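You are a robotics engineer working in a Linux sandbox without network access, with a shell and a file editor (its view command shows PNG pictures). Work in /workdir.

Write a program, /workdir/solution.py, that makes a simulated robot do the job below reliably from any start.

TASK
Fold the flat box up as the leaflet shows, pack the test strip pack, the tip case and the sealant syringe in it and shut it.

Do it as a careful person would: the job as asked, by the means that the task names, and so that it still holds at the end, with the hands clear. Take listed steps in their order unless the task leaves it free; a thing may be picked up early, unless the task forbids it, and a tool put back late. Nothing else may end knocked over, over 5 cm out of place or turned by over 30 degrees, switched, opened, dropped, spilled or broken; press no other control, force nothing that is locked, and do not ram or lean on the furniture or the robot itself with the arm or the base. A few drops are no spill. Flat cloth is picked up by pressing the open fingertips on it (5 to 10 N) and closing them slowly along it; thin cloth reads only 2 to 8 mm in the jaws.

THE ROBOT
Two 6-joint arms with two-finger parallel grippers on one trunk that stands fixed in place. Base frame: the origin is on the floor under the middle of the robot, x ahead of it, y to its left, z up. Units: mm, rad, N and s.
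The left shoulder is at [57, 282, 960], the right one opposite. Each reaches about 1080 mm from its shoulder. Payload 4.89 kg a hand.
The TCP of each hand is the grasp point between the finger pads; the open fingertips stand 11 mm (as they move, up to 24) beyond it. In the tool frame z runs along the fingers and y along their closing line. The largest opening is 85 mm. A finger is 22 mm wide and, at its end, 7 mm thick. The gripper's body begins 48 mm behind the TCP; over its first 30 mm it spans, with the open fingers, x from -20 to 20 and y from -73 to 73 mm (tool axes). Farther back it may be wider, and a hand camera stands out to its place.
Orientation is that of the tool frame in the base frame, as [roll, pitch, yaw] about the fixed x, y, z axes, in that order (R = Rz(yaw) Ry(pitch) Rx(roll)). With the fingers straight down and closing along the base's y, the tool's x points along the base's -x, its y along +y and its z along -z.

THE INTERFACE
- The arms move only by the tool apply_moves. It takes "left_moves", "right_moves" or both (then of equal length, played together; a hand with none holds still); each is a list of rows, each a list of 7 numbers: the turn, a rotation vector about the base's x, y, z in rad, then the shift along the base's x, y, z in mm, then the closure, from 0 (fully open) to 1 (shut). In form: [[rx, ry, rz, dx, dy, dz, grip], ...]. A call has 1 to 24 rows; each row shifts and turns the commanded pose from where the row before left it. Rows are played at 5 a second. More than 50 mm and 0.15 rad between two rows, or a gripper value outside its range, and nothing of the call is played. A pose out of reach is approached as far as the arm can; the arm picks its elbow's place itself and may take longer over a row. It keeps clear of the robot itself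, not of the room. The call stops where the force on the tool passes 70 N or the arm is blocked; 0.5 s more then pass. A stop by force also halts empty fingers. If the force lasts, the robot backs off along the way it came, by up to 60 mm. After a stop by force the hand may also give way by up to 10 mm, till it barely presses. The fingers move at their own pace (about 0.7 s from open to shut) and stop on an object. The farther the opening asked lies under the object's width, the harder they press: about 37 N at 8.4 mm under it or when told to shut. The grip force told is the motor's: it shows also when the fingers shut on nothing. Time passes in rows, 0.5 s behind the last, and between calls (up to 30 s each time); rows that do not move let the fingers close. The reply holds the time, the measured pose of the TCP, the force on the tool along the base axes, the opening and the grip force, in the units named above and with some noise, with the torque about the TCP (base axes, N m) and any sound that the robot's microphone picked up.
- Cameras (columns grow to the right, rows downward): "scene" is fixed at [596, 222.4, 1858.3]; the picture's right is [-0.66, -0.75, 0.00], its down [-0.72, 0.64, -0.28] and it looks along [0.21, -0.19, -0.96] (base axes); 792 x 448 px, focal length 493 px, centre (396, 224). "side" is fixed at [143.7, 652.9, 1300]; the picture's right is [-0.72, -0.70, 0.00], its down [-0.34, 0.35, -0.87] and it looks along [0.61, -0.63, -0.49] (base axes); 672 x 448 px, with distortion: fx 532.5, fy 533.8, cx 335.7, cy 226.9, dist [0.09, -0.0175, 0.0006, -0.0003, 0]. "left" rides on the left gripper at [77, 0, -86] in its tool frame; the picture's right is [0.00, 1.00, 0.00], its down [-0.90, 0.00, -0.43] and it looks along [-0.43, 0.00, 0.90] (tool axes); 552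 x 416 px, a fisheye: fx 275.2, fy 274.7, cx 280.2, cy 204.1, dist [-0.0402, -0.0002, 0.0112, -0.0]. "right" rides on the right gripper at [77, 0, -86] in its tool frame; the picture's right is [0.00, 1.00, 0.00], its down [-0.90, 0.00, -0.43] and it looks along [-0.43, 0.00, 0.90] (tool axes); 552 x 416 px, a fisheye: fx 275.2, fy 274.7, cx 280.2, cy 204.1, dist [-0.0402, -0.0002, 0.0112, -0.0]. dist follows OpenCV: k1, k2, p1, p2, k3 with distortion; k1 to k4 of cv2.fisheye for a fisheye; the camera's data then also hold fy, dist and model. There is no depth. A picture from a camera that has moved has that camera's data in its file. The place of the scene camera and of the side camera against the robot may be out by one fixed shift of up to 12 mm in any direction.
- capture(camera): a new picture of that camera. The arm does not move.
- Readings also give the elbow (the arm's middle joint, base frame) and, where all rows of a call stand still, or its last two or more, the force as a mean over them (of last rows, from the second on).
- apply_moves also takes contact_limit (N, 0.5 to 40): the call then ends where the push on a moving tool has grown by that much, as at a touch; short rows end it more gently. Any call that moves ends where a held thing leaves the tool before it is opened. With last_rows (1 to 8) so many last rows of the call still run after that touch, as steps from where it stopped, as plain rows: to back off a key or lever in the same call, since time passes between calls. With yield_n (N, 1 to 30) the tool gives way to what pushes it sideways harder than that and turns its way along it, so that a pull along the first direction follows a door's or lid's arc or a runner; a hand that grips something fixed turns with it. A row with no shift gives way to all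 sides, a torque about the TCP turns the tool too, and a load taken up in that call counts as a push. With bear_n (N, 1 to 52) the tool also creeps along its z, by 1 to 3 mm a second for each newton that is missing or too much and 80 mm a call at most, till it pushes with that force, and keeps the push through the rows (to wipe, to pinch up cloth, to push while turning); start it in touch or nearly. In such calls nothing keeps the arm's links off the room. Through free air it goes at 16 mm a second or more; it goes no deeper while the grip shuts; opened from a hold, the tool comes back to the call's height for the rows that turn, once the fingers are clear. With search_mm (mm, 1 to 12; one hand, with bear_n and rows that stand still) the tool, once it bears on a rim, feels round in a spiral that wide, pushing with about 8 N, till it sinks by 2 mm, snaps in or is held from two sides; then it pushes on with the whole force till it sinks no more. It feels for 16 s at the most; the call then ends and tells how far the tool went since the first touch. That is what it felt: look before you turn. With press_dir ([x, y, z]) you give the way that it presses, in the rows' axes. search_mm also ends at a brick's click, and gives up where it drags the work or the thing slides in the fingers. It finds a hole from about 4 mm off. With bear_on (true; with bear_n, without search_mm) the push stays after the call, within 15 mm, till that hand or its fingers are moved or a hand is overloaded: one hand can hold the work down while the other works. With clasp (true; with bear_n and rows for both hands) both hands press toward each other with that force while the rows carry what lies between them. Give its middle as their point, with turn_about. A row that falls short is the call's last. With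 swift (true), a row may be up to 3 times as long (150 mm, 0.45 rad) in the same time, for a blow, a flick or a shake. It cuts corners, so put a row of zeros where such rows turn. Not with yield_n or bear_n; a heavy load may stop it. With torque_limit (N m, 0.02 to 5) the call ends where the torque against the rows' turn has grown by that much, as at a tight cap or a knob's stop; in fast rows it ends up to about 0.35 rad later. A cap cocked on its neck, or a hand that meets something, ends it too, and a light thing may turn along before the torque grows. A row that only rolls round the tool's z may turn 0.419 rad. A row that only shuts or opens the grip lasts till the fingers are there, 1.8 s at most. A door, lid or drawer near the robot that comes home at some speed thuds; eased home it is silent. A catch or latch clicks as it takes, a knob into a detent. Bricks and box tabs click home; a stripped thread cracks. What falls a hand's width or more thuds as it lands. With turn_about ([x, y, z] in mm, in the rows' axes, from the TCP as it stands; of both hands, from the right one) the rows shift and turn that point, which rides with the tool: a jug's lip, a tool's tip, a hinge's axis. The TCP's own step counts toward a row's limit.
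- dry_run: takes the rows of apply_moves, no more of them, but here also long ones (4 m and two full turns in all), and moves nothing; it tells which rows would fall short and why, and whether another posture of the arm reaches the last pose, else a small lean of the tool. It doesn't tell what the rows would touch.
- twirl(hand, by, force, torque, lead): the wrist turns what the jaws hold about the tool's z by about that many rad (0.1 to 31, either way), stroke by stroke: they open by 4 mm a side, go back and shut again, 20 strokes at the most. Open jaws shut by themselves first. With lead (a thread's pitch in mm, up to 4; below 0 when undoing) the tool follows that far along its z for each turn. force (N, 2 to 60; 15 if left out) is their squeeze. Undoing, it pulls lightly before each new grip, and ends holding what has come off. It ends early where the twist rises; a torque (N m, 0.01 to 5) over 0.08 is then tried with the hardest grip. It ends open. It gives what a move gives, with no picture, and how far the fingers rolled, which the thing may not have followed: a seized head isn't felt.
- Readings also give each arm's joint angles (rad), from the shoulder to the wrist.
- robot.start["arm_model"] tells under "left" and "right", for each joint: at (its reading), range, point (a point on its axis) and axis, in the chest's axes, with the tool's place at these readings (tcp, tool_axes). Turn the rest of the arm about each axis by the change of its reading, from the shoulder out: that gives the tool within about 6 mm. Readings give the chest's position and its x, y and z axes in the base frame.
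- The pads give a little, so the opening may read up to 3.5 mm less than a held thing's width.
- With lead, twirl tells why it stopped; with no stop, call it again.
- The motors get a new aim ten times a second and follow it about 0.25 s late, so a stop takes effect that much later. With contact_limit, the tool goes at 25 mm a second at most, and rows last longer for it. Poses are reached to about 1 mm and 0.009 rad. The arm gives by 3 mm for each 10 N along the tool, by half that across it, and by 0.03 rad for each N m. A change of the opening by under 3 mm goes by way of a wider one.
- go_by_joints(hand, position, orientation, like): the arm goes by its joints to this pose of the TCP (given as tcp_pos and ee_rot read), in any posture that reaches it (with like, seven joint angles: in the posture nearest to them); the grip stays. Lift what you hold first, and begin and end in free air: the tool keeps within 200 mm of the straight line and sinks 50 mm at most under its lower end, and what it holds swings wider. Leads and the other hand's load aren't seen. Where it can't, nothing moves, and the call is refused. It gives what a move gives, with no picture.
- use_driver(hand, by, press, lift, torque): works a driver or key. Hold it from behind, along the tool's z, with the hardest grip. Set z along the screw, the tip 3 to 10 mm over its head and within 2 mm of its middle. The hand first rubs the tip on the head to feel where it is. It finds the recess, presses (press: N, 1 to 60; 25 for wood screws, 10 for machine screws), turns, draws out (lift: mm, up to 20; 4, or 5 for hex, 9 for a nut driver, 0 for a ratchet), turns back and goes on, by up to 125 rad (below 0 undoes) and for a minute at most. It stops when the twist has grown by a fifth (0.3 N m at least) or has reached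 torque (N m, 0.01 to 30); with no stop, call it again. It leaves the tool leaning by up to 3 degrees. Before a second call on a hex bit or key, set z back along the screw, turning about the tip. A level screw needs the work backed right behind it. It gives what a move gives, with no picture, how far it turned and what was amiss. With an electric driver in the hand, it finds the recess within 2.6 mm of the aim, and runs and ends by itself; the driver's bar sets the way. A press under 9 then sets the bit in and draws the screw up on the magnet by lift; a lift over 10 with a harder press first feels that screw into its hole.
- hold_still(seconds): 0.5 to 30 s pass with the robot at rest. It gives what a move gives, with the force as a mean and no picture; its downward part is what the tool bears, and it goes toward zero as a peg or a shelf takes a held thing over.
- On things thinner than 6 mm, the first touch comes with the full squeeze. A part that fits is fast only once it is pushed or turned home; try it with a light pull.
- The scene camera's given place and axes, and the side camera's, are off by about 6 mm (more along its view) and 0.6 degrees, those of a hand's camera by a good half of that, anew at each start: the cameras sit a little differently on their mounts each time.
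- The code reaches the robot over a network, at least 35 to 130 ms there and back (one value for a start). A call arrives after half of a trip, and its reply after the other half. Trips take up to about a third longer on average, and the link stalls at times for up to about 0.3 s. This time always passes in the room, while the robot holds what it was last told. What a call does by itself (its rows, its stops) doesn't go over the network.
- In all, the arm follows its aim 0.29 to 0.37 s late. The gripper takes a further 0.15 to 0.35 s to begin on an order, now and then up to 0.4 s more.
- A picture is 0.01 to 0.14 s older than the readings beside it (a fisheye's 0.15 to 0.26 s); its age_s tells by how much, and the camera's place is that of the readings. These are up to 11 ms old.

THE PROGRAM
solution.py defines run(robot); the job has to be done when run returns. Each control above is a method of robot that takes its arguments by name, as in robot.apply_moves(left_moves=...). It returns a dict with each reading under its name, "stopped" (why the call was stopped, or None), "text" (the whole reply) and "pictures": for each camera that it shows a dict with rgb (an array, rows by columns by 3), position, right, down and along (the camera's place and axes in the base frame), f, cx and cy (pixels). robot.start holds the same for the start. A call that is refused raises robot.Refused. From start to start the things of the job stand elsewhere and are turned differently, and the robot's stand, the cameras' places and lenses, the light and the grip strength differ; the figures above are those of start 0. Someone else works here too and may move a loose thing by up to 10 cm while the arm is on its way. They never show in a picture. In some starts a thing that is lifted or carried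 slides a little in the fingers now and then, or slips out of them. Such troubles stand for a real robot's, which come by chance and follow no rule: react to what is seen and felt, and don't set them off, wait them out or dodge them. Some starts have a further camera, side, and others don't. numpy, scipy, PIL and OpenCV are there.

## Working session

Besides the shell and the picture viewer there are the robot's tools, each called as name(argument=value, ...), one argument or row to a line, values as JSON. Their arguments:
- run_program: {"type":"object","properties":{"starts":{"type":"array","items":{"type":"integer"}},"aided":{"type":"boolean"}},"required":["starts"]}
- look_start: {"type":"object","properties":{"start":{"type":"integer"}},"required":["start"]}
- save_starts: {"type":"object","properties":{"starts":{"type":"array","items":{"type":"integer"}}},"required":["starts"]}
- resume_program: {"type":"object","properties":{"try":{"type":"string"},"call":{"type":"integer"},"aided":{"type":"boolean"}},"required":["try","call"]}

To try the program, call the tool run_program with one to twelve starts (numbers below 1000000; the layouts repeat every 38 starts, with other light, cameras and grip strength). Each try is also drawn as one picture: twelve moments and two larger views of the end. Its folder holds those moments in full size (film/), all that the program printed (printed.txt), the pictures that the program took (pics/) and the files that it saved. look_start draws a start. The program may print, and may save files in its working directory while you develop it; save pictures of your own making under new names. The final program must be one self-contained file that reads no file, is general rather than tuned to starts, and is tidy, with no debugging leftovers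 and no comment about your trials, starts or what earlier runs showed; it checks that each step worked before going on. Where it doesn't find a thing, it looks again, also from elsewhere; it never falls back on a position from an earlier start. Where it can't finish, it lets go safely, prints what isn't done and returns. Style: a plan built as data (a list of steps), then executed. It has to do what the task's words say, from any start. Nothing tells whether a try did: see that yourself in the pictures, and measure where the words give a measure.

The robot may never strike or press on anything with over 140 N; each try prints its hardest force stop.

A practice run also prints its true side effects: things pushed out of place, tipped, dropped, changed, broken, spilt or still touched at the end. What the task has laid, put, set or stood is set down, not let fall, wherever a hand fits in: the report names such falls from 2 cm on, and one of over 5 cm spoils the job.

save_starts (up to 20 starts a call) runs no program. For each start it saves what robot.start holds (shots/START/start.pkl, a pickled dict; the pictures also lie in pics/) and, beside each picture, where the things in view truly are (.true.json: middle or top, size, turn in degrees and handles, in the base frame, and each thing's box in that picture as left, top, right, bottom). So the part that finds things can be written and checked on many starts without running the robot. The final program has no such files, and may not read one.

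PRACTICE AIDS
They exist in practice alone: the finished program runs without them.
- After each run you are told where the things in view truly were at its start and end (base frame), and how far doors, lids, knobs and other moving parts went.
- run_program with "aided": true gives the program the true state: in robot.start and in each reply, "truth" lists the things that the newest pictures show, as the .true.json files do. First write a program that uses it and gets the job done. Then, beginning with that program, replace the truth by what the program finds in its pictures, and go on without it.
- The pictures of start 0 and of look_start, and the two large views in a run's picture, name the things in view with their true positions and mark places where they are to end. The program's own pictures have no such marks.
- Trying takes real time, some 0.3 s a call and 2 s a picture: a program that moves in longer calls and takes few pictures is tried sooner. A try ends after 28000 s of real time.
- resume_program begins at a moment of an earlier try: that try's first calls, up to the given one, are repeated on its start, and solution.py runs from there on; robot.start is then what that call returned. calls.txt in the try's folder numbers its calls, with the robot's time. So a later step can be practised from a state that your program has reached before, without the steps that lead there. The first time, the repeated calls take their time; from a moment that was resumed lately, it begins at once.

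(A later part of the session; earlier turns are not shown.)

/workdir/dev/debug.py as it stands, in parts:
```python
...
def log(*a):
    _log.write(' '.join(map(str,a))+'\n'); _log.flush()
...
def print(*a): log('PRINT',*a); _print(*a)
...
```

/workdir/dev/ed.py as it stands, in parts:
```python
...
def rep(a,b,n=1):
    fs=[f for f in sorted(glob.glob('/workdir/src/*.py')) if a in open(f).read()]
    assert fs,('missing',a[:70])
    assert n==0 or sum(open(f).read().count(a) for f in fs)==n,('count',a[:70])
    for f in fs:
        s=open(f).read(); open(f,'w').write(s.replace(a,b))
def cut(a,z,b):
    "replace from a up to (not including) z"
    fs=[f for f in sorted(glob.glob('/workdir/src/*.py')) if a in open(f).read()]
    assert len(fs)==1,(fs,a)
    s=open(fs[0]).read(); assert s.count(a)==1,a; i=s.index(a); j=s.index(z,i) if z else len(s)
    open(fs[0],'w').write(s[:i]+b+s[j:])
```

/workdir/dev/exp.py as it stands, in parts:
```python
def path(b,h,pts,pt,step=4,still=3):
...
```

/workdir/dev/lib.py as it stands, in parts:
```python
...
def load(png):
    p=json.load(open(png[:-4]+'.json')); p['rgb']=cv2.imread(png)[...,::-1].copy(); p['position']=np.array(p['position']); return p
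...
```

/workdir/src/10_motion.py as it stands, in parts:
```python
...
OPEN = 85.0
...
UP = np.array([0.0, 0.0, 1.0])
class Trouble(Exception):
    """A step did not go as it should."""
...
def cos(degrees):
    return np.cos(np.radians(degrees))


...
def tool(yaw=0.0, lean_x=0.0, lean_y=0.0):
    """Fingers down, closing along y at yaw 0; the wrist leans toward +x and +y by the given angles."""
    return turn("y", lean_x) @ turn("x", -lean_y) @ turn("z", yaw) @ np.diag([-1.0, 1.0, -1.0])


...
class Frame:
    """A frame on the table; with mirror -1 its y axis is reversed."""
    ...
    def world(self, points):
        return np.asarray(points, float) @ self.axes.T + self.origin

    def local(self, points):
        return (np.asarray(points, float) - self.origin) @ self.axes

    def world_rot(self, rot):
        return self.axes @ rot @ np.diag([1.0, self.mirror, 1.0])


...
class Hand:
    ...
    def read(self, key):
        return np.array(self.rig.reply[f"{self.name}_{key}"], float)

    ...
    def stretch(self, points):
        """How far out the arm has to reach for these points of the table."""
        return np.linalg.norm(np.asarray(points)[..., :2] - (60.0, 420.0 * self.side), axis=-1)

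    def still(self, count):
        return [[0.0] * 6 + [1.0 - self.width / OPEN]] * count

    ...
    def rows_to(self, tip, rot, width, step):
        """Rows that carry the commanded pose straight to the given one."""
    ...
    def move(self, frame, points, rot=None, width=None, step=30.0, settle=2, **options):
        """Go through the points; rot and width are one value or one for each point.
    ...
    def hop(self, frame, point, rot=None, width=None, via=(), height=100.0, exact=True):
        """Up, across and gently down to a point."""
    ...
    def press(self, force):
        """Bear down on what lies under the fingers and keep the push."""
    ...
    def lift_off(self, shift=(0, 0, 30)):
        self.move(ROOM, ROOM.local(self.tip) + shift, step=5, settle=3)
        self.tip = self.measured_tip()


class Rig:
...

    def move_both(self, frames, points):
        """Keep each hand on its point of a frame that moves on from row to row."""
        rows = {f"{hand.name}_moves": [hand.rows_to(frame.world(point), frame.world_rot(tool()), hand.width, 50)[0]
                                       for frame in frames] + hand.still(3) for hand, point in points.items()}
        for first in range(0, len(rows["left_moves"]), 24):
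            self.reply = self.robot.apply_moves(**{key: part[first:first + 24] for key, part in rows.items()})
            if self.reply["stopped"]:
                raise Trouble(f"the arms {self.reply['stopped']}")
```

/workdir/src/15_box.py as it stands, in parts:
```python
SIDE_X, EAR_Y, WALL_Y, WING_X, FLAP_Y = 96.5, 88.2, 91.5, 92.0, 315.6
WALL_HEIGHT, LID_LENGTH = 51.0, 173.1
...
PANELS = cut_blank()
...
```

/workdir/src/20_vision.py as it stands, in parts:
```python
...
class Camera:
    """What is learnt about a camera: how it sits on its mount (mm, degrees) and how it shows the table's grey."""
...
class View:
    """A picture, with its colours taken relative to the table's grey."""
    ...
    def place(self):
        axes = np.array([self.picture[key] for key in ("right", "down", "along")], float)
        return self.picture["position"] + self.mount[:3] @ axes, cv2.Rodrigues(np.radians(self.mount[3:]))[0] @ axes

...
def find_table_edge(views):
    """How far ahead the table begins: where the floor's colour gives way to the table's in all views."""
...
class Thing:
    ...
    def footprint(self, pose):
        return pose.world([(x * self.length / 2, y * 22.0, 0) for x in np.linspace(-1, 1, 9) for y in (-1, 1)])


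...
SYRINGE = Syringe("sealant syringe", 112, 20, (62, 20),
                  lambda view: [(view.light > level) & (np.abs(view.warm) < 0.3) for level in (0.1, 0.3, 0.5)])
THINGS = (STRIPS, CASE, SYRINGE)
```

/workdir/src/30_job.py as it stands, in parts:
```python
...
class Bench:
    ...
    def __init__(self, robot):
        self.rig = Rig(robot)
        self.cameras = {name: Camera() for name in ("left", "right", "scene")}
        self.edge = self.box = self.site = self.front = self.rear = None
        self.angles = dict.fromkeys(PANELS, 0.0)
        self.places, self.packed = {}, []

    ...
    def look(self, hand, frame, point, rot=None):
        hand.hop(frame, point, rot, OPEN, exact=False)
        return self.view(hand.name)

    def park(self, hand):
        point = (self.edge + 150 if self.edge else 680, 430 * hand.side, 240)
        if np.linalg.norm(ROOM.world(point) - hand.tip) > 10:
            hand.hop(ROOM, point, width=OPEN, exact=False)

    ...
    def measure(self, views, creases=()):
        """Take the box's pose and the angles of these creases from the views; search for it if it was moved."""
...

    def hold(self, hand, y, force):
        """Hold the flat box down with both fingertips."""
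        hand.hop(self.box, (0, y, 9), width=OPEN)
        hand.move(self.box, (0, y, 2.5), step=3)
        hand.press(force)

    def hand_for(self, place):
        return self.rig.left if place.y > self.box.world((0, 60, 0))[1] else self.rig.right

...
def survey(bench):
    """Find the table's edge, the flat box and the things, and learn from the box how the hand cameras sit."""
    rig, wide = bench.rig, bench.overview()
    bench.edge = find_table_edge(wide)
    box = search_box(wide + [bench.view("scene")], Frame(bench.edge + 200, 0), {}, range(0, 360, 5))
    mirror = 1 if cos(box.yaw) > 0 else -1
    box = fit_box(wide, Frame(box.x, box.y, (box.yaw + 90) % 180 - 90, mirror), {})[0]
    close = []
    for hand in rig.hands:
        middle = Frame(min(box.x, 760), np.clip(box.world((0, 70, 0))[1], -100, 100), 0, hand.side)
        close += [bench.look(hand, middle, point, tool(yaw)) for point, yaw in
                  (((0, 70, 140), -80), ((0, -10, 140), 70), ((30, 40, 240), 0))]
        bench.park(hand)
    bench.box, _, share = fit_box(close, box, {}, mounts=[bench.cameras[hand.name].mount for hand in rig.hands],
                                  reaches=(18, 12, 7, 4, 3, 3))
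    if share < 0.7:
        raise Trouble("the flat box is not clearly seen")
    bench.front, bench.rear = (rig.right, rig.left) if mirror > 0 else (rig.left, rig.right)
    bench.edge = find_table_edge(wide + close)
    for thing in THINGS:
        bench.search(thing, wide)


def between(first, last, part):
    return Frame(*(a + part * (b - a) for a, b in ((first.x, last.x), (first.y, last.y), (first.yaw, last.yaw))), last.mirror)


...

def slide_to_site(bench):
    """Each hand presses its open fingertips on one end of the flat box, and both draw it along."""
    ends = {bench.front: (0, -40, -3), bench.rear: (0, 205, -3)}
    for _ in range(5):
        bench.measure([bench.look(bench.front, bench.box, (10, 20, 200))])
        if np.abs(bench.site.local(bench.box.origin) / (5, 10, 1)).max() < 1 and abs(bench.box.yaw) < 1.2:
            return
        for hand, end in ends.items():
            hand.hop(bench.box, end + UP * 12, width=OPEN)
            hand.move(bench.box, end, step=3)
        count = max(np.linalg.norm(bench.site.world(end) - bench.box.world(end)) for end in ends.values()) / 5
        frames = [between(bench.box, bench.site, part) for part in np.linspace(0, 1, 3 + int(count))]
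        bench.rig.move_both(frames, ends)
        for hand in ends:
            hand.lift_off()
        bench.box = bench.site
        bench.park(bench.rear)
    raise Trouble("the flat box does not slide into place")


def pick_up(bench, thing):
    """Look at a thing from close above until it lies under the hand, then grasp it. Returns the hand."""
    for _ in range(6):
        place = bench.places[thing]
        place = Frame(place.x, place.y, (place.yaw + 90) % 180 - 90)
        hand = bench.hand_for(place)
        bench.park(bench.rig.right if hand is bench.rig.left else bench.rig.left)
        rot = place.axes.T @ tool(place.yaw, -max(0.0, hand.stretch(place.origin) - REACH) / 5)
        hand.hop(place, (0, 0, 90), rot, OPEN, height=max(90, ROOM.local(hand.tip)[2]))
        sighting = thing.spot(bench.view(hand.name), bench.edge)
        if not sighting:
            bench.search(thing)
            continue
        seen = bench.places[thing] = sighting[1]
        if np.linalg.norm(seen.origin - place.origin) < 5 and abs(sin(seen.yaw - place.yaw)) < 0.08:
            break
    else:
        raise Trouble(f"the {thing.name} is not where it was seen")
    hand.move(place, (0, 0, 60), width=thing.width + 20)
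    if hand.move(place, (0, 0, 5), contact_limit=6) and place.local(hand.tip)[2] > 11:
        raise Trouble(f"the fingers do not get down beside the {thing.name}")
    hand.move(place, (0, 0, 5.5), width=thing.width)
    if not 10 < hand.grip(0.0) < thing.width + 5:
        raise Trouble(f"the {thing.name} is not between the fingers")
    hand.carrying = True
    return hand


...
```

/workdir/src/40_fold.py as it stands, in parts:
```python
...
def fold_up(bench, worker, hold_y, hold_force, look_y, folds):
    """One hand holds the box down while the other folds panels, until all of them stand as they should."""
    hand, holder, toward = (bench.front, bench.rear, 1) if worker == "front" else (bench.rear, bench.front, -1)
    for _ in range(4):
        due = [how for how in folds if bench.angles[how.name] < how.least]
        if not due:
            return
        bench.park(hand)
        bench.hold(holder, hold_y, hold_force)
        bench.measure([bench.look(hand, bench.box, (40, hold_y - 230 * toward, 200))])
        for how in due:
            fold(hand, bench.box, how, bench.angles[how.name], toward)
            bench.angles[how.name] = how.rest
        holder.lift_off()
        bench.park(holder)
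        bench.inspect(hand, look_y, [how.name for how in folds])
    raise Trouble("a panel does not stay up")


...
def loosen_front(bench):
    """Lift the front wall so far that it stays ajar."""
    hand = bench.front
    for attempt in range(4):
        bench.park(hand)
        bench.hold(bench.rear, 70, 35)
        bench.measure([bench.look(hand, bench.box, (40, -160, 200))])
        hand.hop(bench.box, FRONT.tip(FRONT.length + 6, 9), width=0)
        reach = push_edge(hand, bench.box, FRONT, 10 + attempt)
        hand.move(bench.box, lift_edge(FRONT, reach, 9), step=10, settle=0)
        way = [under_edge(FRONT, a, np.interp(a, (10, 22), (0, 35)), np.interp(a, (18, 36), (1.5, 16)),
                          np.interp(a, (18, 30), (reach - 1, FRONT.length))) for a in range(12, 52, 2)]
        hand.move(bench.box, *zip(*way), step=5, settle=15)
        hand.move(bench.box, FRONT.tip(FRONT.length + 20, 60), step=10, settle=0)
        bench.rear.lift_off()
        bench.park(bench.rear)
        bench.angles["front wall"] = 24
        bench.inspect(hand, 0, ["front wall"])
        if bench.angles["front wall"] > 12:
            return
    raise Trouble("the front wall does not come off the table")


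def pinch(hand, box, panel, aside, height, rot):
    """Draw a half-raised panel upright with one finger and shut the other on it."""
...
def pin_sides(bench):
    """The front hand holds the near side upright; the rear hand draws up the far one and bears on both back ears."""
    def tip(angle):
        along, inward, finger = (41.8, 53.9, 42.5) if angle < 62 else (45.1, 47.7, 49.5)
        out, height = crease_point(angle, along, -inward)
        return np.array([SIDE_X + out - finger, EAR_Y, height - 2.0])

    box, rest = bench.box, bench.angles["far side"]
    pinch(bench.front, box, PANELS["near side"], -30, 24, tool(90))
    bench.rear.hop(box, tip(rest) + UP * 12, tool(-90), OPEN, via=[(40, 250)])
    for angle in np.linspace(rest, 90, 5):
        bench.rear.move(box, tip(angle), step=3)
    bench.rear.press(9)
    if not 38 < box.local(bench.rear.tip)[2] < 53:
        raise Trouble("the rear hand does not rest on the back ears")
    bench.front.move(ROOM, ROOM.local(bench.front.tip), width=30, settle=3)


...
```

```bash
cd /workdir && cat dev/mk dev/sm dev/debug.py dev/ed.py dev/last.py dev/lib.py
```

```text
#!/bin/bash
# mk [RUN STEP] [LAST] : debug build; with RUN STEP resumes with that run's saved state
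cd /workdir; cat src/*.py dev/debug.py > solution.py
if [ -n "$2" ]; then python3 - $1 $2 >> solution.py <<'P'
import sys,glob
d=glob.glob(f'/workdir/runs/{sys.argv[1]}*')[0]; s=dict(eval(l) for l in open(d+'/states.txt'))[int(sys.argv[2])]
print(f'FIRST,STATE={sys.argv[2]},{s!r}'); print(d,'call',s['n'],file=sys.stderr)
P
shift; shift; fi
[ -n "$1" ] && echo "LAST=$1" >> solution.py
[ -n "$X" ] && echo "$X" >> solution.py
python3 -m py_compile solution.py
#!/bin/bash
# sm RUN [pattern]: summary of a run's log
for d in /workdir/runs/$1*; do echo "== $d $(date +%H:%M)"; grep -E "${2:-^STEP|^FIT|^PRINT|CRASH|!!}" $d/log.txt | grep -v "w8[0-9].*left the tool" | cut -c1-${W:-170}; done


import pickle,base64,traceback
np.set_printoptions(precision=1,suppress=True,linewidth=200)
_log=open('log.txt','w')
def log(*a):
    _log.write(' '.join(map(str,a))+'\n'); _log.flush()
SH={'left front ear':'LFE','right front ear':'RFE','left back ear':'LBE','right back ear':'RBE','left side':'LS','right side':'RS','front wall':'FW','wall top':'WT','inner wall':'IW','back wall':'BW','lid':'LID','left lid wing':'LW','right lid wing':'RW','lid flap':'FL'}
_st={}; _job=[None]; _n=[0]
def _truth(r):
    o=''
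    for t in r.get('truth',[]):
        n=t['name'][9:]
        if n in SH: k,v=SH[n],round(t['now'])
        elif 'tilt' in t: k,v=t['name'].split()[-1],tuple(int(x) for x in (*t['centre'],t['yaw'],t['tilt']))
        else: continue
        if np.abs(np.subtract(_st.get(k,0),v)).max()>(1 if n in SH else 0): o+=f' {k}={v}'.replace(', ',','); _st[k]=v
    return o
class Spy:
    def __init__(s,r): s.r=r; s.start=r.start; s.Refused=r.Refused; log('start',_truth(r.start))
    def __getattr__(s,k): return getattr(s.r,k)
    def capture(s,**k):
        r=s.r.capture(**k); _n[0]+=1
        log(f'#{_n[0]} cap',k['camera'],_truth(r))
        return r
    def apply_moves(s,**k):
        r=s.r.apply_moves(**k); _n[0]+=1; j=_job[0]
        j.rig.reply=r; fr=j.box or ROOM
        for h in j.rig.hands:
            if h.name+'_moves' in k:
                ex=[l for l in r['text'].split('\n') if not l.startswith(('left','right','chest','clock','stops so far'))]
                f=lambda v:','.join(f'{x:.0f}' for x in v)
                log(f"#{_n[0]} {r['clock']:.0f}s",h.name[0],f(fr.local(h.measured_tip())),'F',f(h.force(fr)),f"w{float(h.read('grip_width')):.0f}"+_truth(r),('!! '+' '.join(ex)[:150]) if ex else '')
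        return r
_fit=fit_box
def fit_box(views,frame,angles,creases=(),mounts=(),**k):
    pickle.dump(([(v.picture,v.mount.copy(),[c.grey for c in _job[0].cameras.values() if c.mount is v.mount][0]) for v in views],(frame.x,frame.y,frame.yaw,frame.mirror),angles,creases),open(f'fit{_n[0]}.pkl','wb')) if SAVE else 0
    b,a,s=_fit(views,frame,angles,creases,mounts,**k)
    log(f'FIT#{_n[0]} {b.x:.1f} {b.y:.1f} {b.yaw:.1f} q{s:.2f}',{c:round(a[c]) for c in creases} or '',*mounts,'true',_st.get('box'))
    return b,a,s
def state(b):
    f=lambda p:p and (float(p.x),float(p.y),float(p.yaw),p.mirror)
    return dict(edge=b.edge and float(b.edge),box=f(b.box),site=f(b.site),angles={k:float(v) for k,v in b.angles.items()},places={t.name:f(p) for t,p in b.places.items()},
      cams={n:(c.mount.tolist(),c.grey and [float(g) for g in c.grey]) for n,c in b.cameras.items()},n=_n[0],w=[h.width for h in b.rig.hands])
def restore(b,s):
    f=lambda p:p and Frame(*p)
    b.edge,b.box,b.site,b.angles=s['edge'],f(s['box']),f(s['site']),s['angles']; _n[0]=s['n']
    b.places={t:f(s['places'][t.name]) for t in THINGS if t.name in s['places']}
    for n,(m,g) in s['cams'].items(): b.cameras[n].mount[:]=m; b.cameras[n].grey=g
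    for h,w in zip(b.rig.hands,s['w']): h.width=w; h.resync()
    if b.box: b.front,b.rear=(b.rig.right,b.rig.left)[::b.box.mirror]
_print=print
def print(*a): log('PRINT',*a); _print(*a)
_attempt=attempt
def attempt(bench,title,*a):
    i=[p[0] for p in PLAN].index(title); _job[0]=bench
    if i<FIRST or i>LAST: return True
    if i==FIRST and STATE: restore(bench,STATE)
    log('STEP',i,title,'call',_n[0],'edge',bench.edge); open('states.txt','a').write(repr((i,state(bench)))+'\n')
    return _attempt(bench,title,*a)
_run=run
def run(robot):
    try: _run(Spy(robot))
    except Exception: log('CRASH = '+' | '.join(traceback.format_exc().split('\n')[-8:])); print('CRASH')
FIRST,LAST,STATE,SAVE=0,99,None,True
import glob
def rep(a,b,n=1):
    fs=[f for f in sorted(glob.glob('/workdir/src/*.py')) if a in open(f).read()]
    assert fs,('missing',a[:70])
    assert n==0 or sum(open(f).read().count(a) for f in fs)==n,('count',a[:70])
    for f in fs:
        s=open(f).read(); open(f,'w').write(s.replace(a,b))
def cut(a,z,b):
    "replace from a up to (not including) z"
    fs=[f for f in sorted(glob.glob('/workdir/src/*.py')) if a in open(f).read()]
    assert len(fs)==1,(fs,a)
    s=open(fs[0]).read(); assert s.count(a)==1,a; i=s.index(a); j=s.index(z,i) if z else len(s)
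    open(fs[0],'w').write(s[:i]+b+s[j:])
import cv2,glob,numpy as np,sys
r=sorted(glob.glob('/workdir/runs/*'))[-1]
a=sys.argv[1:]
if a and not a[0].lstrip('-').isdigit(): r=glob.glob('/workdir/runs/'+a.pop(0)[1:]+'*')[0]
f=sorted(glob.glob(r+'/pics/*.png'))
f=f[int(a[0]):int(a[1]) if len(a)>1 else None] if a else f[-4:]
ims=[]
for x in f:
    im=cv2.imread(x); s=min(640/im.shape[1],420/im.shape[0]); im=cv2.resize(im,None,fx=s,fy=s,interpolation=cv2.INTER_AREA)
    o=np.zeros((420,640,3),'u1'); o[:im.shape[0],:im.shape[1]]=im; cv2.putText(o,x.split('/')[-1],(5,20),0,0.6,(0,255,255),2); ims.append(o)
c=2 if len(ims)<=4 else 3
while len(ims)%c: ims.append(ims[0]*0)
cv2.imwrite('/workdir/view/a.png',np.vstack([np.hstack(ims[i:i+c]) for i in range(0,len(ims),c)]))
print(r,len(f))
import glob,pickle,json,time
exec(''.join(open(f).read() for f in sorted(glob.glob('/workdir/src/[012]*.py'))))
np.set_printoptions(precision=1,suppress=True,linewidth=200)
def load(png):
    p=json.load(open(png[:-4]+'.json')); p['rgb']=cv2.imread(png)[...,::-1].copy(); p['position']=np.array(p['position']); return p
def draw(v,f,a,sc=1):
    im=cv2.resize(v.picture['rgb'][...,::-1].copy(),None,fx=sc,fy=sc)
    o=Outline(v,f,a,3); P,_=rim_points(f,a); uv=v.project(P); e=np.full(len(P),9.); e[o.found]=o.misfit(P,_)
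    for q,x,m in zip(uv,o.expected,e):
        if x: cv2.circle(im,tuple(int(round((t+.5)*sc-.5)) for t in q),1,(0,255,0) if abs(m)<2 else (0,0,255),-1)
    return im
def mont(ims,c=3,fn='/workdir/view/a.png'):
    h=max(i.shape[0] for i in ims); w=max(i.shape[1] for i in ims)
    ims=[cv2.copyMakeBorder(i,0,h-i.shape[0],0,w-i.shape[1],0) for i in ims]
    while len(ims)%c: ims.append(ims[0]*0)
    cv2.imwrite(fn,np.vstack([np.hstack(ims[i:i+c]) for i in range(0,len(ims),c)]))
```

View /workdir/start0/pics/000_scene.png

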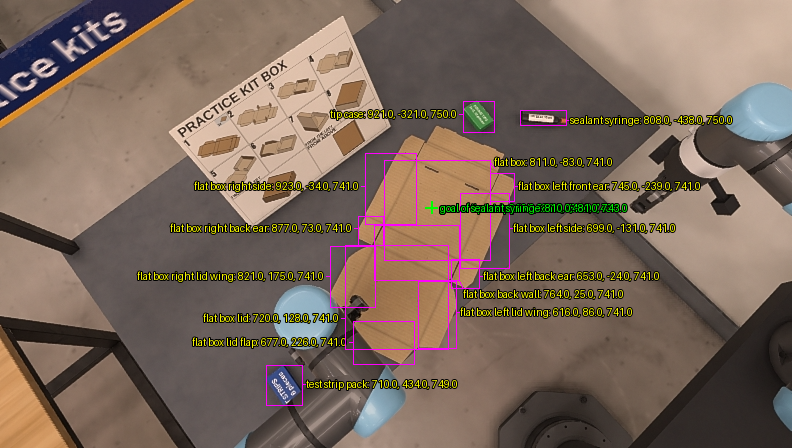

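```bash
cd /workdir && cut -c1-150 runs/037_start0/log.txt | head -70; cat dev/stats.py | head -40
```

```text
start  box=(811,-83,741,23,0) pack=(710,434,749,-3,0) case=(921,-321,750,173,0) syringe=(808,-438,750,-47,0)
STEP 1 make room for folding call 22 edge 604.5
#23 46s r 10,21,200 F -1,0,-1 w85 
#24 cap right 
FIT#24 810.7 -83.0 23.1 q0.99  true (811, -83, 741, 23, 0)
#25 47s r 1,-38,100 F 0,0,-1 w85 
#26 52s r 0,-40,9 F 0,-0,-0 w85 
#27 54s r 1,-40,3 F -2,-1,10 w86 
#28 57s l -1,205,100 F -0,1,-1 w85 
#29 62s l -0,206,10 F 0,-0,1 w85 
#30 63s l -0,205,8 F 1,-1,0 w85 
#31 65s l 0,205,2 F -2,2,12 w86 
#32 70s l 2,225,2 F -1,-1,11 w86 box=(771,-81,741,14,0) 
#32 70s r -93,1,1 F 1,0,8 w87 
#33 72s l 2,225,2 F -1,-1,10 w86 
#33 72s r -93,1,1 F 1,-0,9 w87 
#34 73s r -95,1,3 F 1,-0,0 w85 box=(771,-81,742,14,0) !! stopped in row 3 (right hand): the held thing left the tool; the commanded pose is now the me
#35 74s r -95,1,3 F 0,-0,-1 w85 
#36 76s r -96,0,27 F 0,-0,0 w85 box=(771,-81,741,14,0) 
#37 79s l 2,224,32 F 0,-0,0 w85 
#38 81s l 3,205,239 F -0,-0,-0 w85 
#39 84s l 30,511,240 F -0,1,1 w85 
#40 86s r 0,-40,200 F 0,-0,-0 w85 
#41 87s r 10,21,199 F -0,-1,-1 w85 
#42 cap right 
FIT#42 746.9 -83.3 8.5 q0.29  true (771, -81, 741, 14, 0)
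FIT#42 770.9 -80.6 14.1 q1.00  true (771, -81, 741, 14, 0)
#43 89s r 1,-40,100 F -0,-0,0 w85 
#44 94s r 0,-39,8 F 1,-1,-0 w85 
#45 95s r -0,-40,10 F 1,0,-1 w85 
#46 97s r -0,-40,2 F -3,-0,10 w86 
#47 100s l 0,205,100 F 0,-1,-1 w85 
#48 105s l -1,205,9 F 0,-1,0 w85 
#49 106s l 0,206,8 F 1,-1,0 w85 
#50 107s l 0,205,9 F -0,1,-0 w85 
#51 109s l 0,204,2 F -1,-1,11 w85 
#52 113s l 3,210,2 F -1,-2,10 w86 box=(755,-80,741,10,0) 
#52 113s r -55,-28,2 F 4,-1,9 w86 
#53 116s r -57,-27,28 F 0,-0,-0 w85 
#54 118s l 3,211,26 F 0,1,-0 w85 box=(755,-80,742,10,0) 
#55 121s l 0,205,241 F -0,0,-0 w85 
#56 124s l 33,510,241 F -0,0,0 w85 
#57 125s r -1,-41,200 F 1,-0,0 w85 
#58 127s r 9,19,201 F 0,-0,0 w85 
#59 cap right 
FIT#59 755.0 -80.1 10.1 q0.85  true (755, -80, 742, 10, 0)
#60 129s r 0,-41,100 F 0,-1,-0 w85 
#61 134s r 1,-40,9 F 1,-0,0 w85 
#62 136s r -0,-40,2 F -3,-2,12 w86 box=(755,-80,741,10,0) 
#63 139s l 0,205,100 F 1,0,1 w85 
#64 144s l 0,205,10 F 1,-0,0 w85 
#65 145s l -0,205,2 F -3,2,12 w86 
#66 149s l 4,206,2 F -2,1,10 w86 box=(746,-81,741,8,0) 
#66 149s r -37,-35,1 F 6,-0,9 w87 
#67 150s r -40,-34,5 F -0,0,1 w85 box=(746,-80,741,8,0) !! stopped in row 4 (right hand): the held thing left the tool; the commanded pose is now the 
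#68 151s r -40,-34,5 F -0,-1,-0 w85 
#69 154s r -39,-33,27 F 0,-0,-0 w85 
#70 156s l 4,206,32 F -0,1,-1 w85 box=(746,-80,742,8,0) 
#71 158s l 1,205,239 F -0,-0,-0 w85 
#72 161s l 32,510,239 F -1,-1,0 w85 
#73 163s r -0,-39,200 F 0,0,-1 w85 
#74 164s r 9,21,200 F -1,-1,1 w85 
#75 cap right 
FIT#75 745.8 -80.4 7.5 q0.99  true (746, -80, 742, 8, 0)
#76 166s r -0,-38,101 F -0,-0,0 w85 
#77 171s r -0,-39,9 F -0,1,0 w85 
#78 173s r 1,-40,2 F -2,-1,12 w86 box=(746,-80,741,8,0) 
#79 176s l 0,205,99 F 0,-0,0 w85 
#80 181s l 1,205,9 F -1,0,1 w85 
#81 182s l -0,205,9 F -0,1,-0 w85 
import pickle,json,numpy as np,cv2,sys
sys.path.insert(0,'dev'); from cam import *
np.set_printoptions(precision=2,suppress=True,linewidth=200)
R={}
for s in range(38):
    st=pickle.load(open(f'shots/{s}/start.pkl','rb'))
    for c,p in st['pictures'].items():
        T={t['name']:t for t in json.load(open(f'shots/{s}/pics/000_{c}.true.json'))['things']}
        if 'flat box' not in T: continue
        im=p['rgb'].astype(float)+2
        def samp(t,pts):
            a=np.radians(t['yaw']); M=np.array([[np.cos(a),np.sin(a),0],[-np.sin(a),np.cos(a),0],[0,0,1]])
            uv=np.round(project(p,np.array(pts)@M+t['centre'])).astype(int)
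            ok=(uv[:,0]>40)&(uv[:,0]<im.shape[1]-40)&(uv[:,1]>0)&(uv[:,1]<(im.shape[0] if c[0]=='s' else 220))
            return np.median(im[uv[ok,1],uv[ok,0]],0) if ok.sum()>0.4*len(pts) else None
        card=samp(T['flat box'],[(x,y,2) for x in range(-80,81,20) for y in range(-180,340,20)])
        tab=samp(T['flat box'],[(x,y,0) for x in range(-80,120,20) for y in (-225,-235,380,390)]+[(x,y,0) for x in (-160,160) for y in range(-100,200,20)])
        if card is None or tab is None: continue
        f=lambda v:np.log([v[0]/v[2],v[1]/np.sqrt(v[0]*v[2]),v.mean()])
        k='fix' if c[0]=='s' else 'hand'
        R.setdefault((k,'tab'),[]).append(f(tab)); R.setdefault((k,'card'),[]).append(f(card)-f(tab))
        for n,pts in (('test strip pack',[(x,y,9) for x in range(-45,46,10) for y in range(-18,19,6)]),('tip case',[(x,y,10) for x in range(-28,29,7) for y in range(-18,19,6)]),('sealant syringe',[(x,y,9) for x in (-5,-3,0,3,5) for y in range(-15,16,5)])):
            v=samp(T[n],pts) if n in T else None
            if v is not None: R.setdefault((k,n),[]).append(f(v)-f(tab))
for k,v in sorted(R.items()):
    v=np.array(v); print(k,len(v),*np.percentile(v,[0,10,50,90,100],axis=0).T)
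print({k:(v if k!='rgb' else v.shape) for k,v in st['pictures']['left'].items()}); print([ (j['range']) for j in st['arm_model']['left']['joints']] if 'joints' in st['arm_model']['left'] else st['arm_model']['left'].keys())
```

```bash
cd /workdir && cat > dev/layouts.py <<'E'
exec(open('/workdir/dev/lib.py').read())
import os
def layouts():
    if os.path.exists('/workdir/dev/layouts.pkl'): return pickle.load(open('/workdir/dev/layouts.pkl','rb'))
    L=[]
    for s in range(38):
        st=pickle.load(open(f'/workdir/shots/{s}/start.pkl','rb')); T={}
        for c in st['pictures']:
            T.update({t['name']:t for t in json.load(open(f'/workdir/shots/{s}/pics/000_{c}.true.json'))['things']})
        e=find_table_edge([View(st['pictures'][c],Camera()) for c in ('left','right')])
        L.append(dict(edge=round(e/50)*50,**{k:(*T[k]['centre'][:2],T[k]['yaw']) for k in ('flat box','test strip pack','tip case','sealant syringe') if k in T}))
    pickle.dump(L,open('/workdir/dev/layouts.pkl','wb')); return L
if __name__=='__main__':
  for s,l in enumerate(layouts()):
    x,y,yaw=l['flat box']; m=1 if cos(yaw)>0 else -1; b=Frame(x,y,(yaw+90)%180-90,m)
    it=np.vstack([t.footprint(Frame(*l[t.name][:2],l[t.name][2]+(90 if t is SYRINGE else 0))) for t in THINGS if t.name in l])
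    o=[]
    for d in (1,-1):
        F=b.world((80*d,-188,0)); R=b.world((-66*d,347,0))
        st=max(np.linalg.norm(F[:2]-(60,-420*m)),np.linalg.norm(R[:2]-(60,420*m)))
        o.append((round(st),round(min(F[0],R[0])-l['edge']),round(min(np.linalg.norm(it-p,axis=1).min() for p in (F,R)))))
    print(s,l['edge'],round(x-l['edge']),round(y*m),round(b.yaw*m),m,o,[tuple(int(v) for v in l[t.name][:2]) for t in THINGS if t.name in l])
E
python3 dev/layouts.py
```

```text
0 600 211 -83 23 1 [(919, 15, 78), (762, 136, 78)] [(710, 434), (921, -321), (808, -438)]
1 450 243 27 -1 -1 [(755, 183, 74), (707, 160, 92)] [(638, 294), (908, -401), (533, -409)]
2 450 275 -113 4 1 [(768, 185, 24), (730, 208, 68)] [(622, 310), (834, -412), (583, -355)]
3 550 173 -102 14 1 [(801, 25, 101), (665, 141, 37)] [(692, 318), (598, -409), (831, -435)]
4 450 163 -144 3 -1 [(649, 79, 60), (638, 93, 67)] [(650, 402), (662, -322), (587, -438)]
5 550 224 -217 31 1 [(883, -11, 171), (742, 102, 62)] [(671, 277), (828, -513), (711, -505)]
6 450 183 -6 1 1 [(695, 111, 73), (638, 106, 68)] [(619, 445), (533, -480), (670, -330)]
7 500 260 -104 17 1 [(847, 95, 121), (688, 222, 133)] [(874, 309), (954, -410), (612, -460)]
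8 600 198 -162 28 1 [(906, -23, 213), (758, 93, 103)] [(732, 316), (674, -394), (738, -597)]
9 550 244 -70 17 1 [(887, 79, 132), (727, 206, 43)] [(758, 383), (912, -399), (689, -409)]
10 500 149 -232 -15 1 [(684, 175, 70), (814, 23, 129)] [(644, 363), (798, -444), (651, -530)]
11 550 182 67 22 1 [(886, -9, 102), (726, 113, 78)] [(727, 541), (869, -220), (667, -239)]
12 500 266 -89 12 1 [(839, 129, 73), (716, 227, 85)] [(690, 350), (837, -411), (719, -460)]
13 500 224 -260 -27 1 [(835, 210, 87), (967, 67, 117)] [(630, 301), (832, -569), (602, -563)]
14 500 276 -50 10 -1 [(851, 151, 7), (730, 230, 75)] [(775, 476), (734, -402), (621, -268)]
15 500 198 -18 -31 1 [(768, 170, 104), (891, 33, 252)] [(703, 458), (832, -266), (736, -371)]
16 450 220 -134 15 1 [(746, 66, 207), (618, 191, 48)] [(690, 334), (583, -505), (551, -386)]
17 450 254 -149 -10 1 [(694, 249, 67), (805, 143, 83)] [(609, 283), (761, -500), (560, -444)]
18 600 136 -169 7 1 [(782, 28, 75), (738, 80, 50)] [(770, 390), (964, -430), (767, -431)]
19 550 198 -94 -11 1 [(741, 199, 97), (840, 84, 35)] [(737, 425), (935, -422), (640, -328)]
20 450 258 -262 -7 1 [(706, 235, 75), (831, 156, 62)] [(784, 260), (663, -605), (656, -529)]
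21 550 232 -161 7 1 [(828, 124, 103), (779, 176, 106)] [(621, 320), (821, -472), (663, -496)]
22 500 226 -104 19 1 [(819, 51, 48), (661, 175, 65)] [(719, 395), (937, -304), (631, -403)]
23 550 191 -122 22 -1 [(840, 0, 174), (684, 122, 92)] [(788, 477), (672, -447), (761, -297)]
24 550 180 -155 -6 1 [(733, 151, 66), (807, 81, 62)] [(744, 310), (827, -485), (672, -442)]
25 500 214 -100 12 -1 [(786, 77, 60), (668, 175, 86)] [(606, 385), (835, -339), (567, -320)]
26 500 200 -109 14 1 [(777, 52, 116), (645, 168, 35)] [(774, 396), (564, -352), (707, -380)]
27 500 237 -109 13 1 [(810, 95, 125), (686, 201, 117)] [(818, 393), (819, -416), (601, -501)]
28 550 191 -36 18 1 [(847, 21, 60), (687, 147, 45)] [(648, 363), (668, -430), (616, -304)]
29 550 223 -140 10 1 [(832, 98, 169), (747, 177, 45)] [(918, 317), (653, -384), (976, -483)]
30 500 192 -163 31 1 [(809, -43, 176), (663, 70, 78)] [(644, 363), (762, -477), (813, -598)]
31 500 234 62 33 1 [(920, -10, 187), (763, 100, 57)] [(694, 450), (770, -240), (617, -245)]
32 600 161 109 19 -1 [(919, -14, 194), (760, 110, 65)] [(679, 321), (901, -457), (795, -481)]
33 550 237 -75 -23 1 [(816, 237, 83), (945, 90, 35)] [(679, 456), (596, -262), (696, -340)]
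34 600 211 -231 1 1 [(834, 139, 50), (866, 134, 77)] [(828, 211), (971, -442), (859, -566)]
35 600 207 -261 -24 1 [(894, 204, 86), (1026, 57, 72)] [(806, 249), (695, -630), (666, -504)]
36 600 168 -188 -15 1 [(777, 194, 56), (909, 42, 180)] [(786, 314), (964, -426), (801, -489)]
37 450 183 -93 36 1 [(780, -74, 111), (632, 32, 80)] [(636, 324), (790, -330), (628, -502)]
```

```bash
cd /workdir && python3 - <<'E'
exec(open('dev/ed.py').read())
cut('def slide_to_site(bench):','def pick_up','''def slide_to_site(bench):
    """The hands set their fingers astride two opposite corners of the flat box and slide it over the table."""
    def corners(sign):
        return [(bench.front, np.array([82.2 * sign, -193.3, -1]), tool(-46.7 * sign)),
                (bench.rear, np.array([-70.0 * sign, 352.0, -1]), tool(-52.5 * sign))]

    for _ in range(4):
        bench.measure([bench.look(bench.front, bench.box, (10, 20, 200))])
        box, site = bench.box, bench.site
        if np.abs(site.local(box.origin) / (6, 12, 1)).max() < 1 and abs(box.yaw) < 2:
            return
        cage = min(map(corners, (-1, 1)), key=lambda both: max(hand.stretch(box.world(point)) for hand, point, _ in both))
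        for hand, point, rot in cage:
            hand.hop(box, point + UP * 10, rot, 66)
            hand.move(box, [point, point], width=[66, 50], step=3, settle=4)
        length = max(np.linalg.norm(site.world(point) - box.world(point)) for _, point, _ in cage)
        bench.rig.move_both([between(box, site, part) for part in np.linspace(0, 1, 3 + int(length / 6))], cage)
        bench.box = site
        for hand, point, _ in cage:
            hand.move(site, [point + UP, point + UP * 10], width=66, step=3)
        bench.park(bench.rear)
    raise Trouble("the flat box does not slide into place")


''')
cut('    def move_both(self','        for first in range(0, len(rows["left','''    def move_both(self, frames, poses):
        """Keep each hand at its (hand, point, turn) in a frame that moves on from row to row."""
        rows = {f"{hand.name}_moves": [hand.rows_to(frame.world(point), frame.world_rot(rot), hand.width, 50)[0]
                                       for frame in frames] + hand.still(3) for hand, point, rot in poses}
''')
rep('''        self.places, self.packed = {}, []''','''        self.places = {}''')
rep('SIDE_X, EAR_Y, WALL_Y, WING_X, FLAP_Y = 96.5, 88.2, 91.5, 92.0, 315.6','SIDE_X, EAR_Y, WALL_Y, FLAP_Y = 96.5, 88.2, 91.5, 315.6')
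E
X='TRIES=1' dev/mk 036 1 6
```

```text
/workdir/runs/036_start0 call 22
```

resume_program(
  try="036_start0",
  call=22,
  aided=true,
)

```text
start 0: the program ran to its end; ended at 662 s after 246 calls; force stops 0; side effects: none; picture: runs/038_start0/film.png
truly, at the start (base frame, mm): flat box middle [811.0, -83.0, 741.0], turned 23.0 degrees; test strip pack middle [710.0, 434.0, 749.0], turned -3.0 degrees; flat box inside top [810.0, -81.0, 743.0], turned 23.0 degrees; tip case middle [921.0, -321.0, 750.0], turned 173.0 degrees; sealant syringe middle [808.0, -438.0, 750.0], turned -47.0 degrees; flat box lid flap middle [677.0, 226.0, 741.0], turned to 0.0 degrees (shut 90.0, open 0.0); flat box right lid wing middle [821.0, 175.0, 741.0], turned to 0.0 degrees (shut 90.0, open 0.0); flat box lid middle [720.0, 128.0, 741.0], turned to 0.0 degrees (shut 90.0, open 0.0); flat box left lid wing middle [616.0, 86.0, 741.0], turned to 0.0 degrees (shut 90.0, open 0.0); flat box back wall middle [764.0, 25.0, 741.0], turned to -0.0 degrees (shut 90.0, open 0.0); flat box right back ear middle [877.0, 73.0, 741.0], turned to 0.0 degrees (shut 90.0, open 0.0); flat box left front ear middle [745.0, -239.0, 741.0], turned to -0.0 degrees (shut 90.0, open 0.0); flat box left side middle [699.0, -131.0, 741.0], turned to 0.0 degrees (shut 90.0, open 0.0); flat box left back ear middle [653.0, -24.0, 741.0], turned to 0.0 degrees (shut 90.0, open 0.0); flat box right side middle [923.0, -34.0, 741.0], turned to 0.0 degrees (shut 90.0, open 0.0)
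truly, at the end (base frame, mm): flat box middle [736.0, -79.0, 741.0], turned 2.0 degrees; test strip pack middle [710.0, 434.0, 749.0], turned -3.0 degrees; flat box inside top [736.0, -78.0, 743.0], turned 2.0 degrees; tip case middle [921.0, -321.0, 750.0], turned 173.0 degrees; sealant syringe middle [808.0, -438.0, 750.0], turned -47.0 degrees; flat box inner wall middle [743.0, -251.0, 761.0], turned to 0.3 degrees (shut 90.0, open 0.0); flat box lid flap middle [723.0, 257.0, 741.0], turned to -0.0 degrees (shut 90.0, open 0.0); flat box wall top middle [742.0, -225.0, 750.0], turned to 15.0 degrees (shut 90.0, open 0.0); flat box front wall middle [741.0, -196.0, 745.0], turned to 7.8 degrees (shut 90.0, open 0.0); flat box right front ear middle [829.0, -164.0, 780.0], turned to 89.1 degrees (shut 90.0, open 0.0); flat box left front ear middle [651.0, -171.0, 780.0], turned to 90.1 degrees (shut 90.0, open 0.0); flat box lid middle [727.0, 150.0, 742.0], turned to 0.0 degrees (shut 90.0, open 0.0); flat box right lid wing middle [839.0, 158.0, 742.0], turned to 0.1 degrees (shut 90.0, open 0.0); flat box left lid wing middle [615.0, 149.0, 742.0], turned to 0.1 degrees (shut 90.0, open 0.0); flat box right side middle [849.0, -75.0, 762.0], turned to 51.3 degrees (shut 90.0, open 0.0); flat box left side middle [624.0, -84.0, 762.0], turned to 51.9 degrees (shut 90.0, open 0.0)
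truly, parts that move: flat box lid flap turns from 90 (shut) to 0 (open) degrees: 0 at the start, 0 to 0 on the way, -0 at the end; flat box right lid wing turns from 90 (shut) to 0 (open) degrees: 0 at the start, -0.1 to 0.1 on the way, 0.1 at the end; flat box lid turns from 90 (shut) to 0 (open) degrees: 0 at the start, -0.1 to 0.1 on the way, 0 at the end; flat box left lid wing turns from 90 (shut) to 0 (open) degrees: 0 at the start, -0.1 to 0.1 on the way, 0.1 at the end; flat box back wall turns from 90 (shut) to 0 (open) degrees: -0 at the start, -0 to 0.1 on the way, -0 at the end; flat box right back ear turns from 90 (shut) to 0 (open) degrees: 0 at the start, 0 to 154.9 on the way, 89.2 at the end; flat box left front ear turns from 90 (shut) to 0 (open) degrees: -0 at the start, -0 to 156.2 on the way, 90.1 at the end; flat box left side turns from 90 (shut) to 0 (open) degrees: 0 at the start, 0 to 92 on the way, 51.9 at the end
roll the front wall over into its slots: the rear hand does not rest on the back ears
Not done: roll the front wall over into its slots; fold up the lid's wings and flap; fold up the back wall; pack the test strip pack; pack the tip case; pack the sealant syringe; shut the lid
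```

```bash
cd /workdir && W=200 dev/sm 038
```

```text
== /workdir/runs/038_start0 16:16
STEP 1 make room for folding call 22 edge 604.5
FIT#24 810.7 -83.0 23.1 q0.99  true (811, -83, 741, 23, 0)
FIT#43 737.9 -80.9 3.0 q0.98  true (737, -81, 742, 3, 0)
FIT#58 732.2 -80.9 1.8 q0.98  true (732, -81, 741, 2, 0)
FIT#73 725.8 -79.5 0.8 q0.99  true (725, -80, 741, 1, 0)
STEP 2 fold up the back ears call 73 edge 604.5
FIT#82 725.5 -78.6 0.9 q0.82  true (725, -80, 741, 1, 0)
FIT#116 723.1 -79.1 0.7 q0.99 {'near back ear': 91, 'far back ear': 91} true (723, -81, 741, 1, 0)
STEP 3 fold up the front ears call 116 edge 604.5
FIT#125 723.5 -81.0 0.6 q0.91  true (723, -81, 741, 1, 0)
FIT#161 722.1 -80.1 0.8 q0.98 {'near front ear': 91, 'far front ear': 90} true (722, -80, 741, 1, 0)
STEP 4 fold up the sides call 161 edge 604.5
FIT#170 722.1 -80.5 0.8 q0.90  true (722, -80, 741, 1, 0)
FIT#215 718.5 -81.8 -0.3 q0.98 {'near side': 53, 'far side': 54} true (718, -81, 741, 0, 0)
STEP 5 lift the front wall call 215 edge 604.5
FIT#225 719.1 -82.0 -0.3 q0.90  true (718, -82, 741, 0, 0)
FIT#242 716.1 -81.4 -0.3 q0.99 {'front wall': 13} true (716, -81, 741, 0, 0)
STEP 6 roll the front wall over into its slots call 242 edge 604.5
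PRINT roll the front wall over into its slots: the rear hand does not rest on the back ears
PRINT Not done: roll the front wall over into its slots; fold up the lid's wings and flap; fold up the back wall; pack the test strip pack; pack the tip case; pack the sealant syringe; shut the lid
```

```bash
cd /workdir && cat > dev/rg <<'E'
#!/bin/bash
# rg RUN FROM TO : log lines of these calls
for d in /workdir/runs/$1*; do awk -v a=$2 -v b=$3 '/^#/{n=substr($1,2)+0} n>=a && n<=b' $d/log.txt | cut -c1-${W:-140}; done
E
chmod +x dev/rg; dev/rg 038 25 38; echo; dev/rg 038 226 275
```

```text
#25 49s r -81,-192,101 F -0,-0,0 w80 
#26 54s r -81,-192,9 F 1,-0,0 w66 
#27 55s r -82,-193,8 F 1,-0,1 w66 
#28 56s r -83,-193,9 F 0,0,-1 w66 
#29 59s r -83,-194,0 F 0,0,2 w50 
#30 62s l 71,352,101 F -1,0,-0 w66 
#31 67s l 71,352,10 F 0,-0,0 w66 
#32 68s l 70,351,8 F 0,0,0 w66 
#33 69s l 70,353,9 F -0,1,1 w66 
#34 72s l 70,353,-0 F 1,-0,3 w50 
#35 77s l 112,344,-0 F -2,2,3 w50 box=(755,-81,741,8,0) 
#35 77s r -200,-131,0 F -1,0,0 w50 
#36 80s l 123,335,0 F 1,2,2 w50 box=(737,-81,741,3,0) 
#36 80s r -233,-109,0 F 1,-1,3 w50 
#37 82s r -83,-194,10 F 0,0,1 w66 box=(737,-81,742,3,0) 
#38 84s l 70,353,9 F -0,-0,-0 w66 

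#226 556s r -0,-211,100 F 1,-1,-1 w0 
#227 560s r -1,-211,9 F -1,0,0 w0 
#228 562s r 0,-213,9 F 0,0,1 w0 
#229 564s r 2,-204,-0 F -1,-4,5 w0 
#230 566s r 1,-203,0 F 2,-10,4 w0 
#231 570s r 1,-201,18 F -0,-9,1 w0 IW=6 WT=6 FW=4 
#232 575s r 1,-166,60 F -0,-5,1 w0 box=(718,-81,741,0,0) IW=14 WT=33 FW=20 
#233 579s r 1,-159,67 F -1,-3,1 w0 FW=25 
#234 581s r -0,-226,59 F 0,0,-1 w0 IW=0 WT=15 FW=8 
#235 584s l -4,71,12 F -0,1,0 w85 box=(716,-81,741,0,0) 
#236 586s l -4,71,240 F -0,-1,0 w85 
#237 590s l 34,513,240 F 0,0,0 w85 
#238 592s r 1,-226,199 F -1,-1,-1 w0 
#239 596s r 0,45,199 F 0,-0,0 w85 
#240 cap right 
#241 600s r 40,0,199 F 1,0,0 w85 
#242 cap right 
FIT#242 716.1 -81.4 -0.3 q0.99 {'front wall': 13} true (716, -81, 741, 0, 0)
STEP 6 roll the front wall over into its slots call 242 edge 604.5
#243 605s r -116,-50,99 F 0,-0,0 w56 
#244 609s r -115,-50,22 F -0,-1,0 w56 
#245 610s r -116,-51,25 F -0,0,0 w56 
#246 612s r -116,-50,24 F -0,0,-0 w56 
#247 614s r -82,-49,23 F -1,-0,-0 w56 box=(733,-77,741,2,0) 
#248 616s r -95,-50,27 F 1,0,4 w14 box=(740,-83,741,0,0) LS=56 
#249 618s r -93,-49,30 F 4,1,12 w10 box=(738,-83,742,0,0) LS=64 
#250 623s l 35,87,100 F 1,-1,-1 w85 box=(737,-83,741,0,0) 
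#251 625s l 36,88,77 F -0,1,0 w85 
#252 627s l 36,89,65 F 0,0,0 w85 
#253 629s l 25,89,62 F -0,1,-0 w85 
#254 631s l 16,88,57 F -0,-0,-1 w85 
#255 633s l 7,88,54 F 1,0,4 w86 LS=66 
#256 635s l 1,88,49 F 4,-0,7 w85 box=(733,-82,741,0,0) LS=71 
#257 637s l 1,88,47 F 4,-1,8 w84 box=(732,-82,741,0,0) LS=73 
#258 638s l 2,88,43 F 4,0,7 w85 box=(727,-82,741,1,0) LS=79 
#259 640s l 3,88,37 F 2,0,6 w85 box=(721,-82,741,0,0) LS=88 
PRINT roll the front wall over into its slots: the rear hand does not rest on the back ears
#260 641s l 4,88,36 F 3,1,6 w85 
#261 644s l 2,88,62 F -0,1,-0 w85 box=(720,-82,741,0,0) 
#262 645s r -93,-49,33 F 3,-1,18 w4 
#263 648s r -93,-49,34 F -1,-1,-0 w29 box=(736,-79,741,2,0) LS=52 
#264 650s r -97,-49,54 F -1,0,-0 w29 
#265 652s l 2,88,241 F 1,1,-1 w85 
#266 656s l 36,513,239 F 0,1,0 w85 
#267 658s r -97,-50,241 F 0,0,0 w29 
#268 662s r 40,-348,240 F 0,0,-0 w85 
PRINT Not done: roll the front wall over into its slots; fold up the lid's wings and flap; fold up the back wall; pack the test strip pack; 
```

View /workdir/runs/038_start0/film.png

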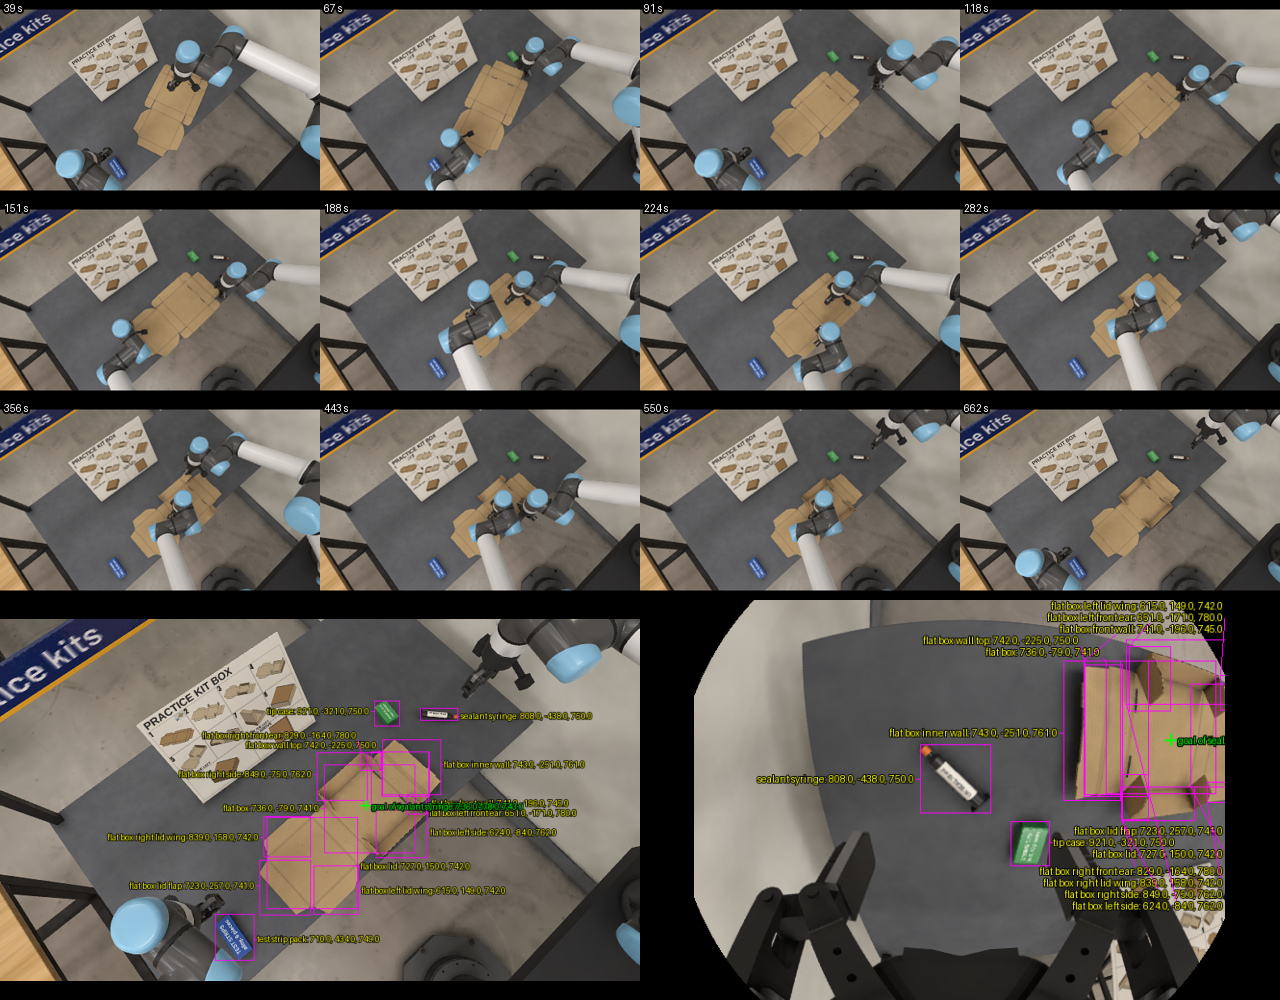

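```bash
cd /workdir && python3 - <<'E'
exec(open('dev/ed.py').read())
rep('width=[66, 50]','width=[66, 45]')
cut('    def hold(self, hand, y, force):','    def hand_for','''    def other(self, hand):
        return self.rig.right if hand is self.rig.left else self.rig.left

    def hold(self, hand, y, force):
        """One hand holds the box down with both fingertips; the other looks whether it has kept its place."""
        self.park(self.other(hand))
        hand.hop(self.box, (0, y, 9), width=OPEN)
        hand.move(self.box, (0, y, 2.5), step=3)
        hand.press(force)
        self.measure([self.look(self.other(hand), self.box, (40, y + (230 if hand is self.front else -230), 200))])

''')
rep('bench.park(bench.rig.right if hand is bench.rig.left else bench.rig.left)','bench.park(bench.other(hand))')
rep('''        bench.park(hand)
        bench.hold(holder, hold_y, hold_force)
        bench.measure([bench.look(hand, bench.box, (40, hold_y - 230 * toward, 200))])
''','''        bench.hold(holder, hold_y, hold_force)
''')
rep('''        bench.park(hand)
        bench.hold(bench.rear, 70, 35)
        bench.measure([bench.look(hand, bench.box, (40, -160, 200))])
''','''        bench.hold(bench.rear, 70, 35)
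''')
rep('for a in range(12, 52, 2)]','for a in range(12, 60, 2)]')
rep('''    box, rest = bench.box, bench.angles["far side"]
    pinch(bench.front, box, PANELS["near side"], -30, 24, tool(90))
''','''    bench.hold(bench.rear, 70, 35)
    box, rest = bench.box, bench.angles["far side"]
    pinch(bench.front, box, PANELS["near side"], -30, 24, tool(90))
    bench.rear.lift_off()
''')
E
X='TRIES=1' dev/mk 038 5
```

```text
/workdir/runs/038_start0 call 215
```

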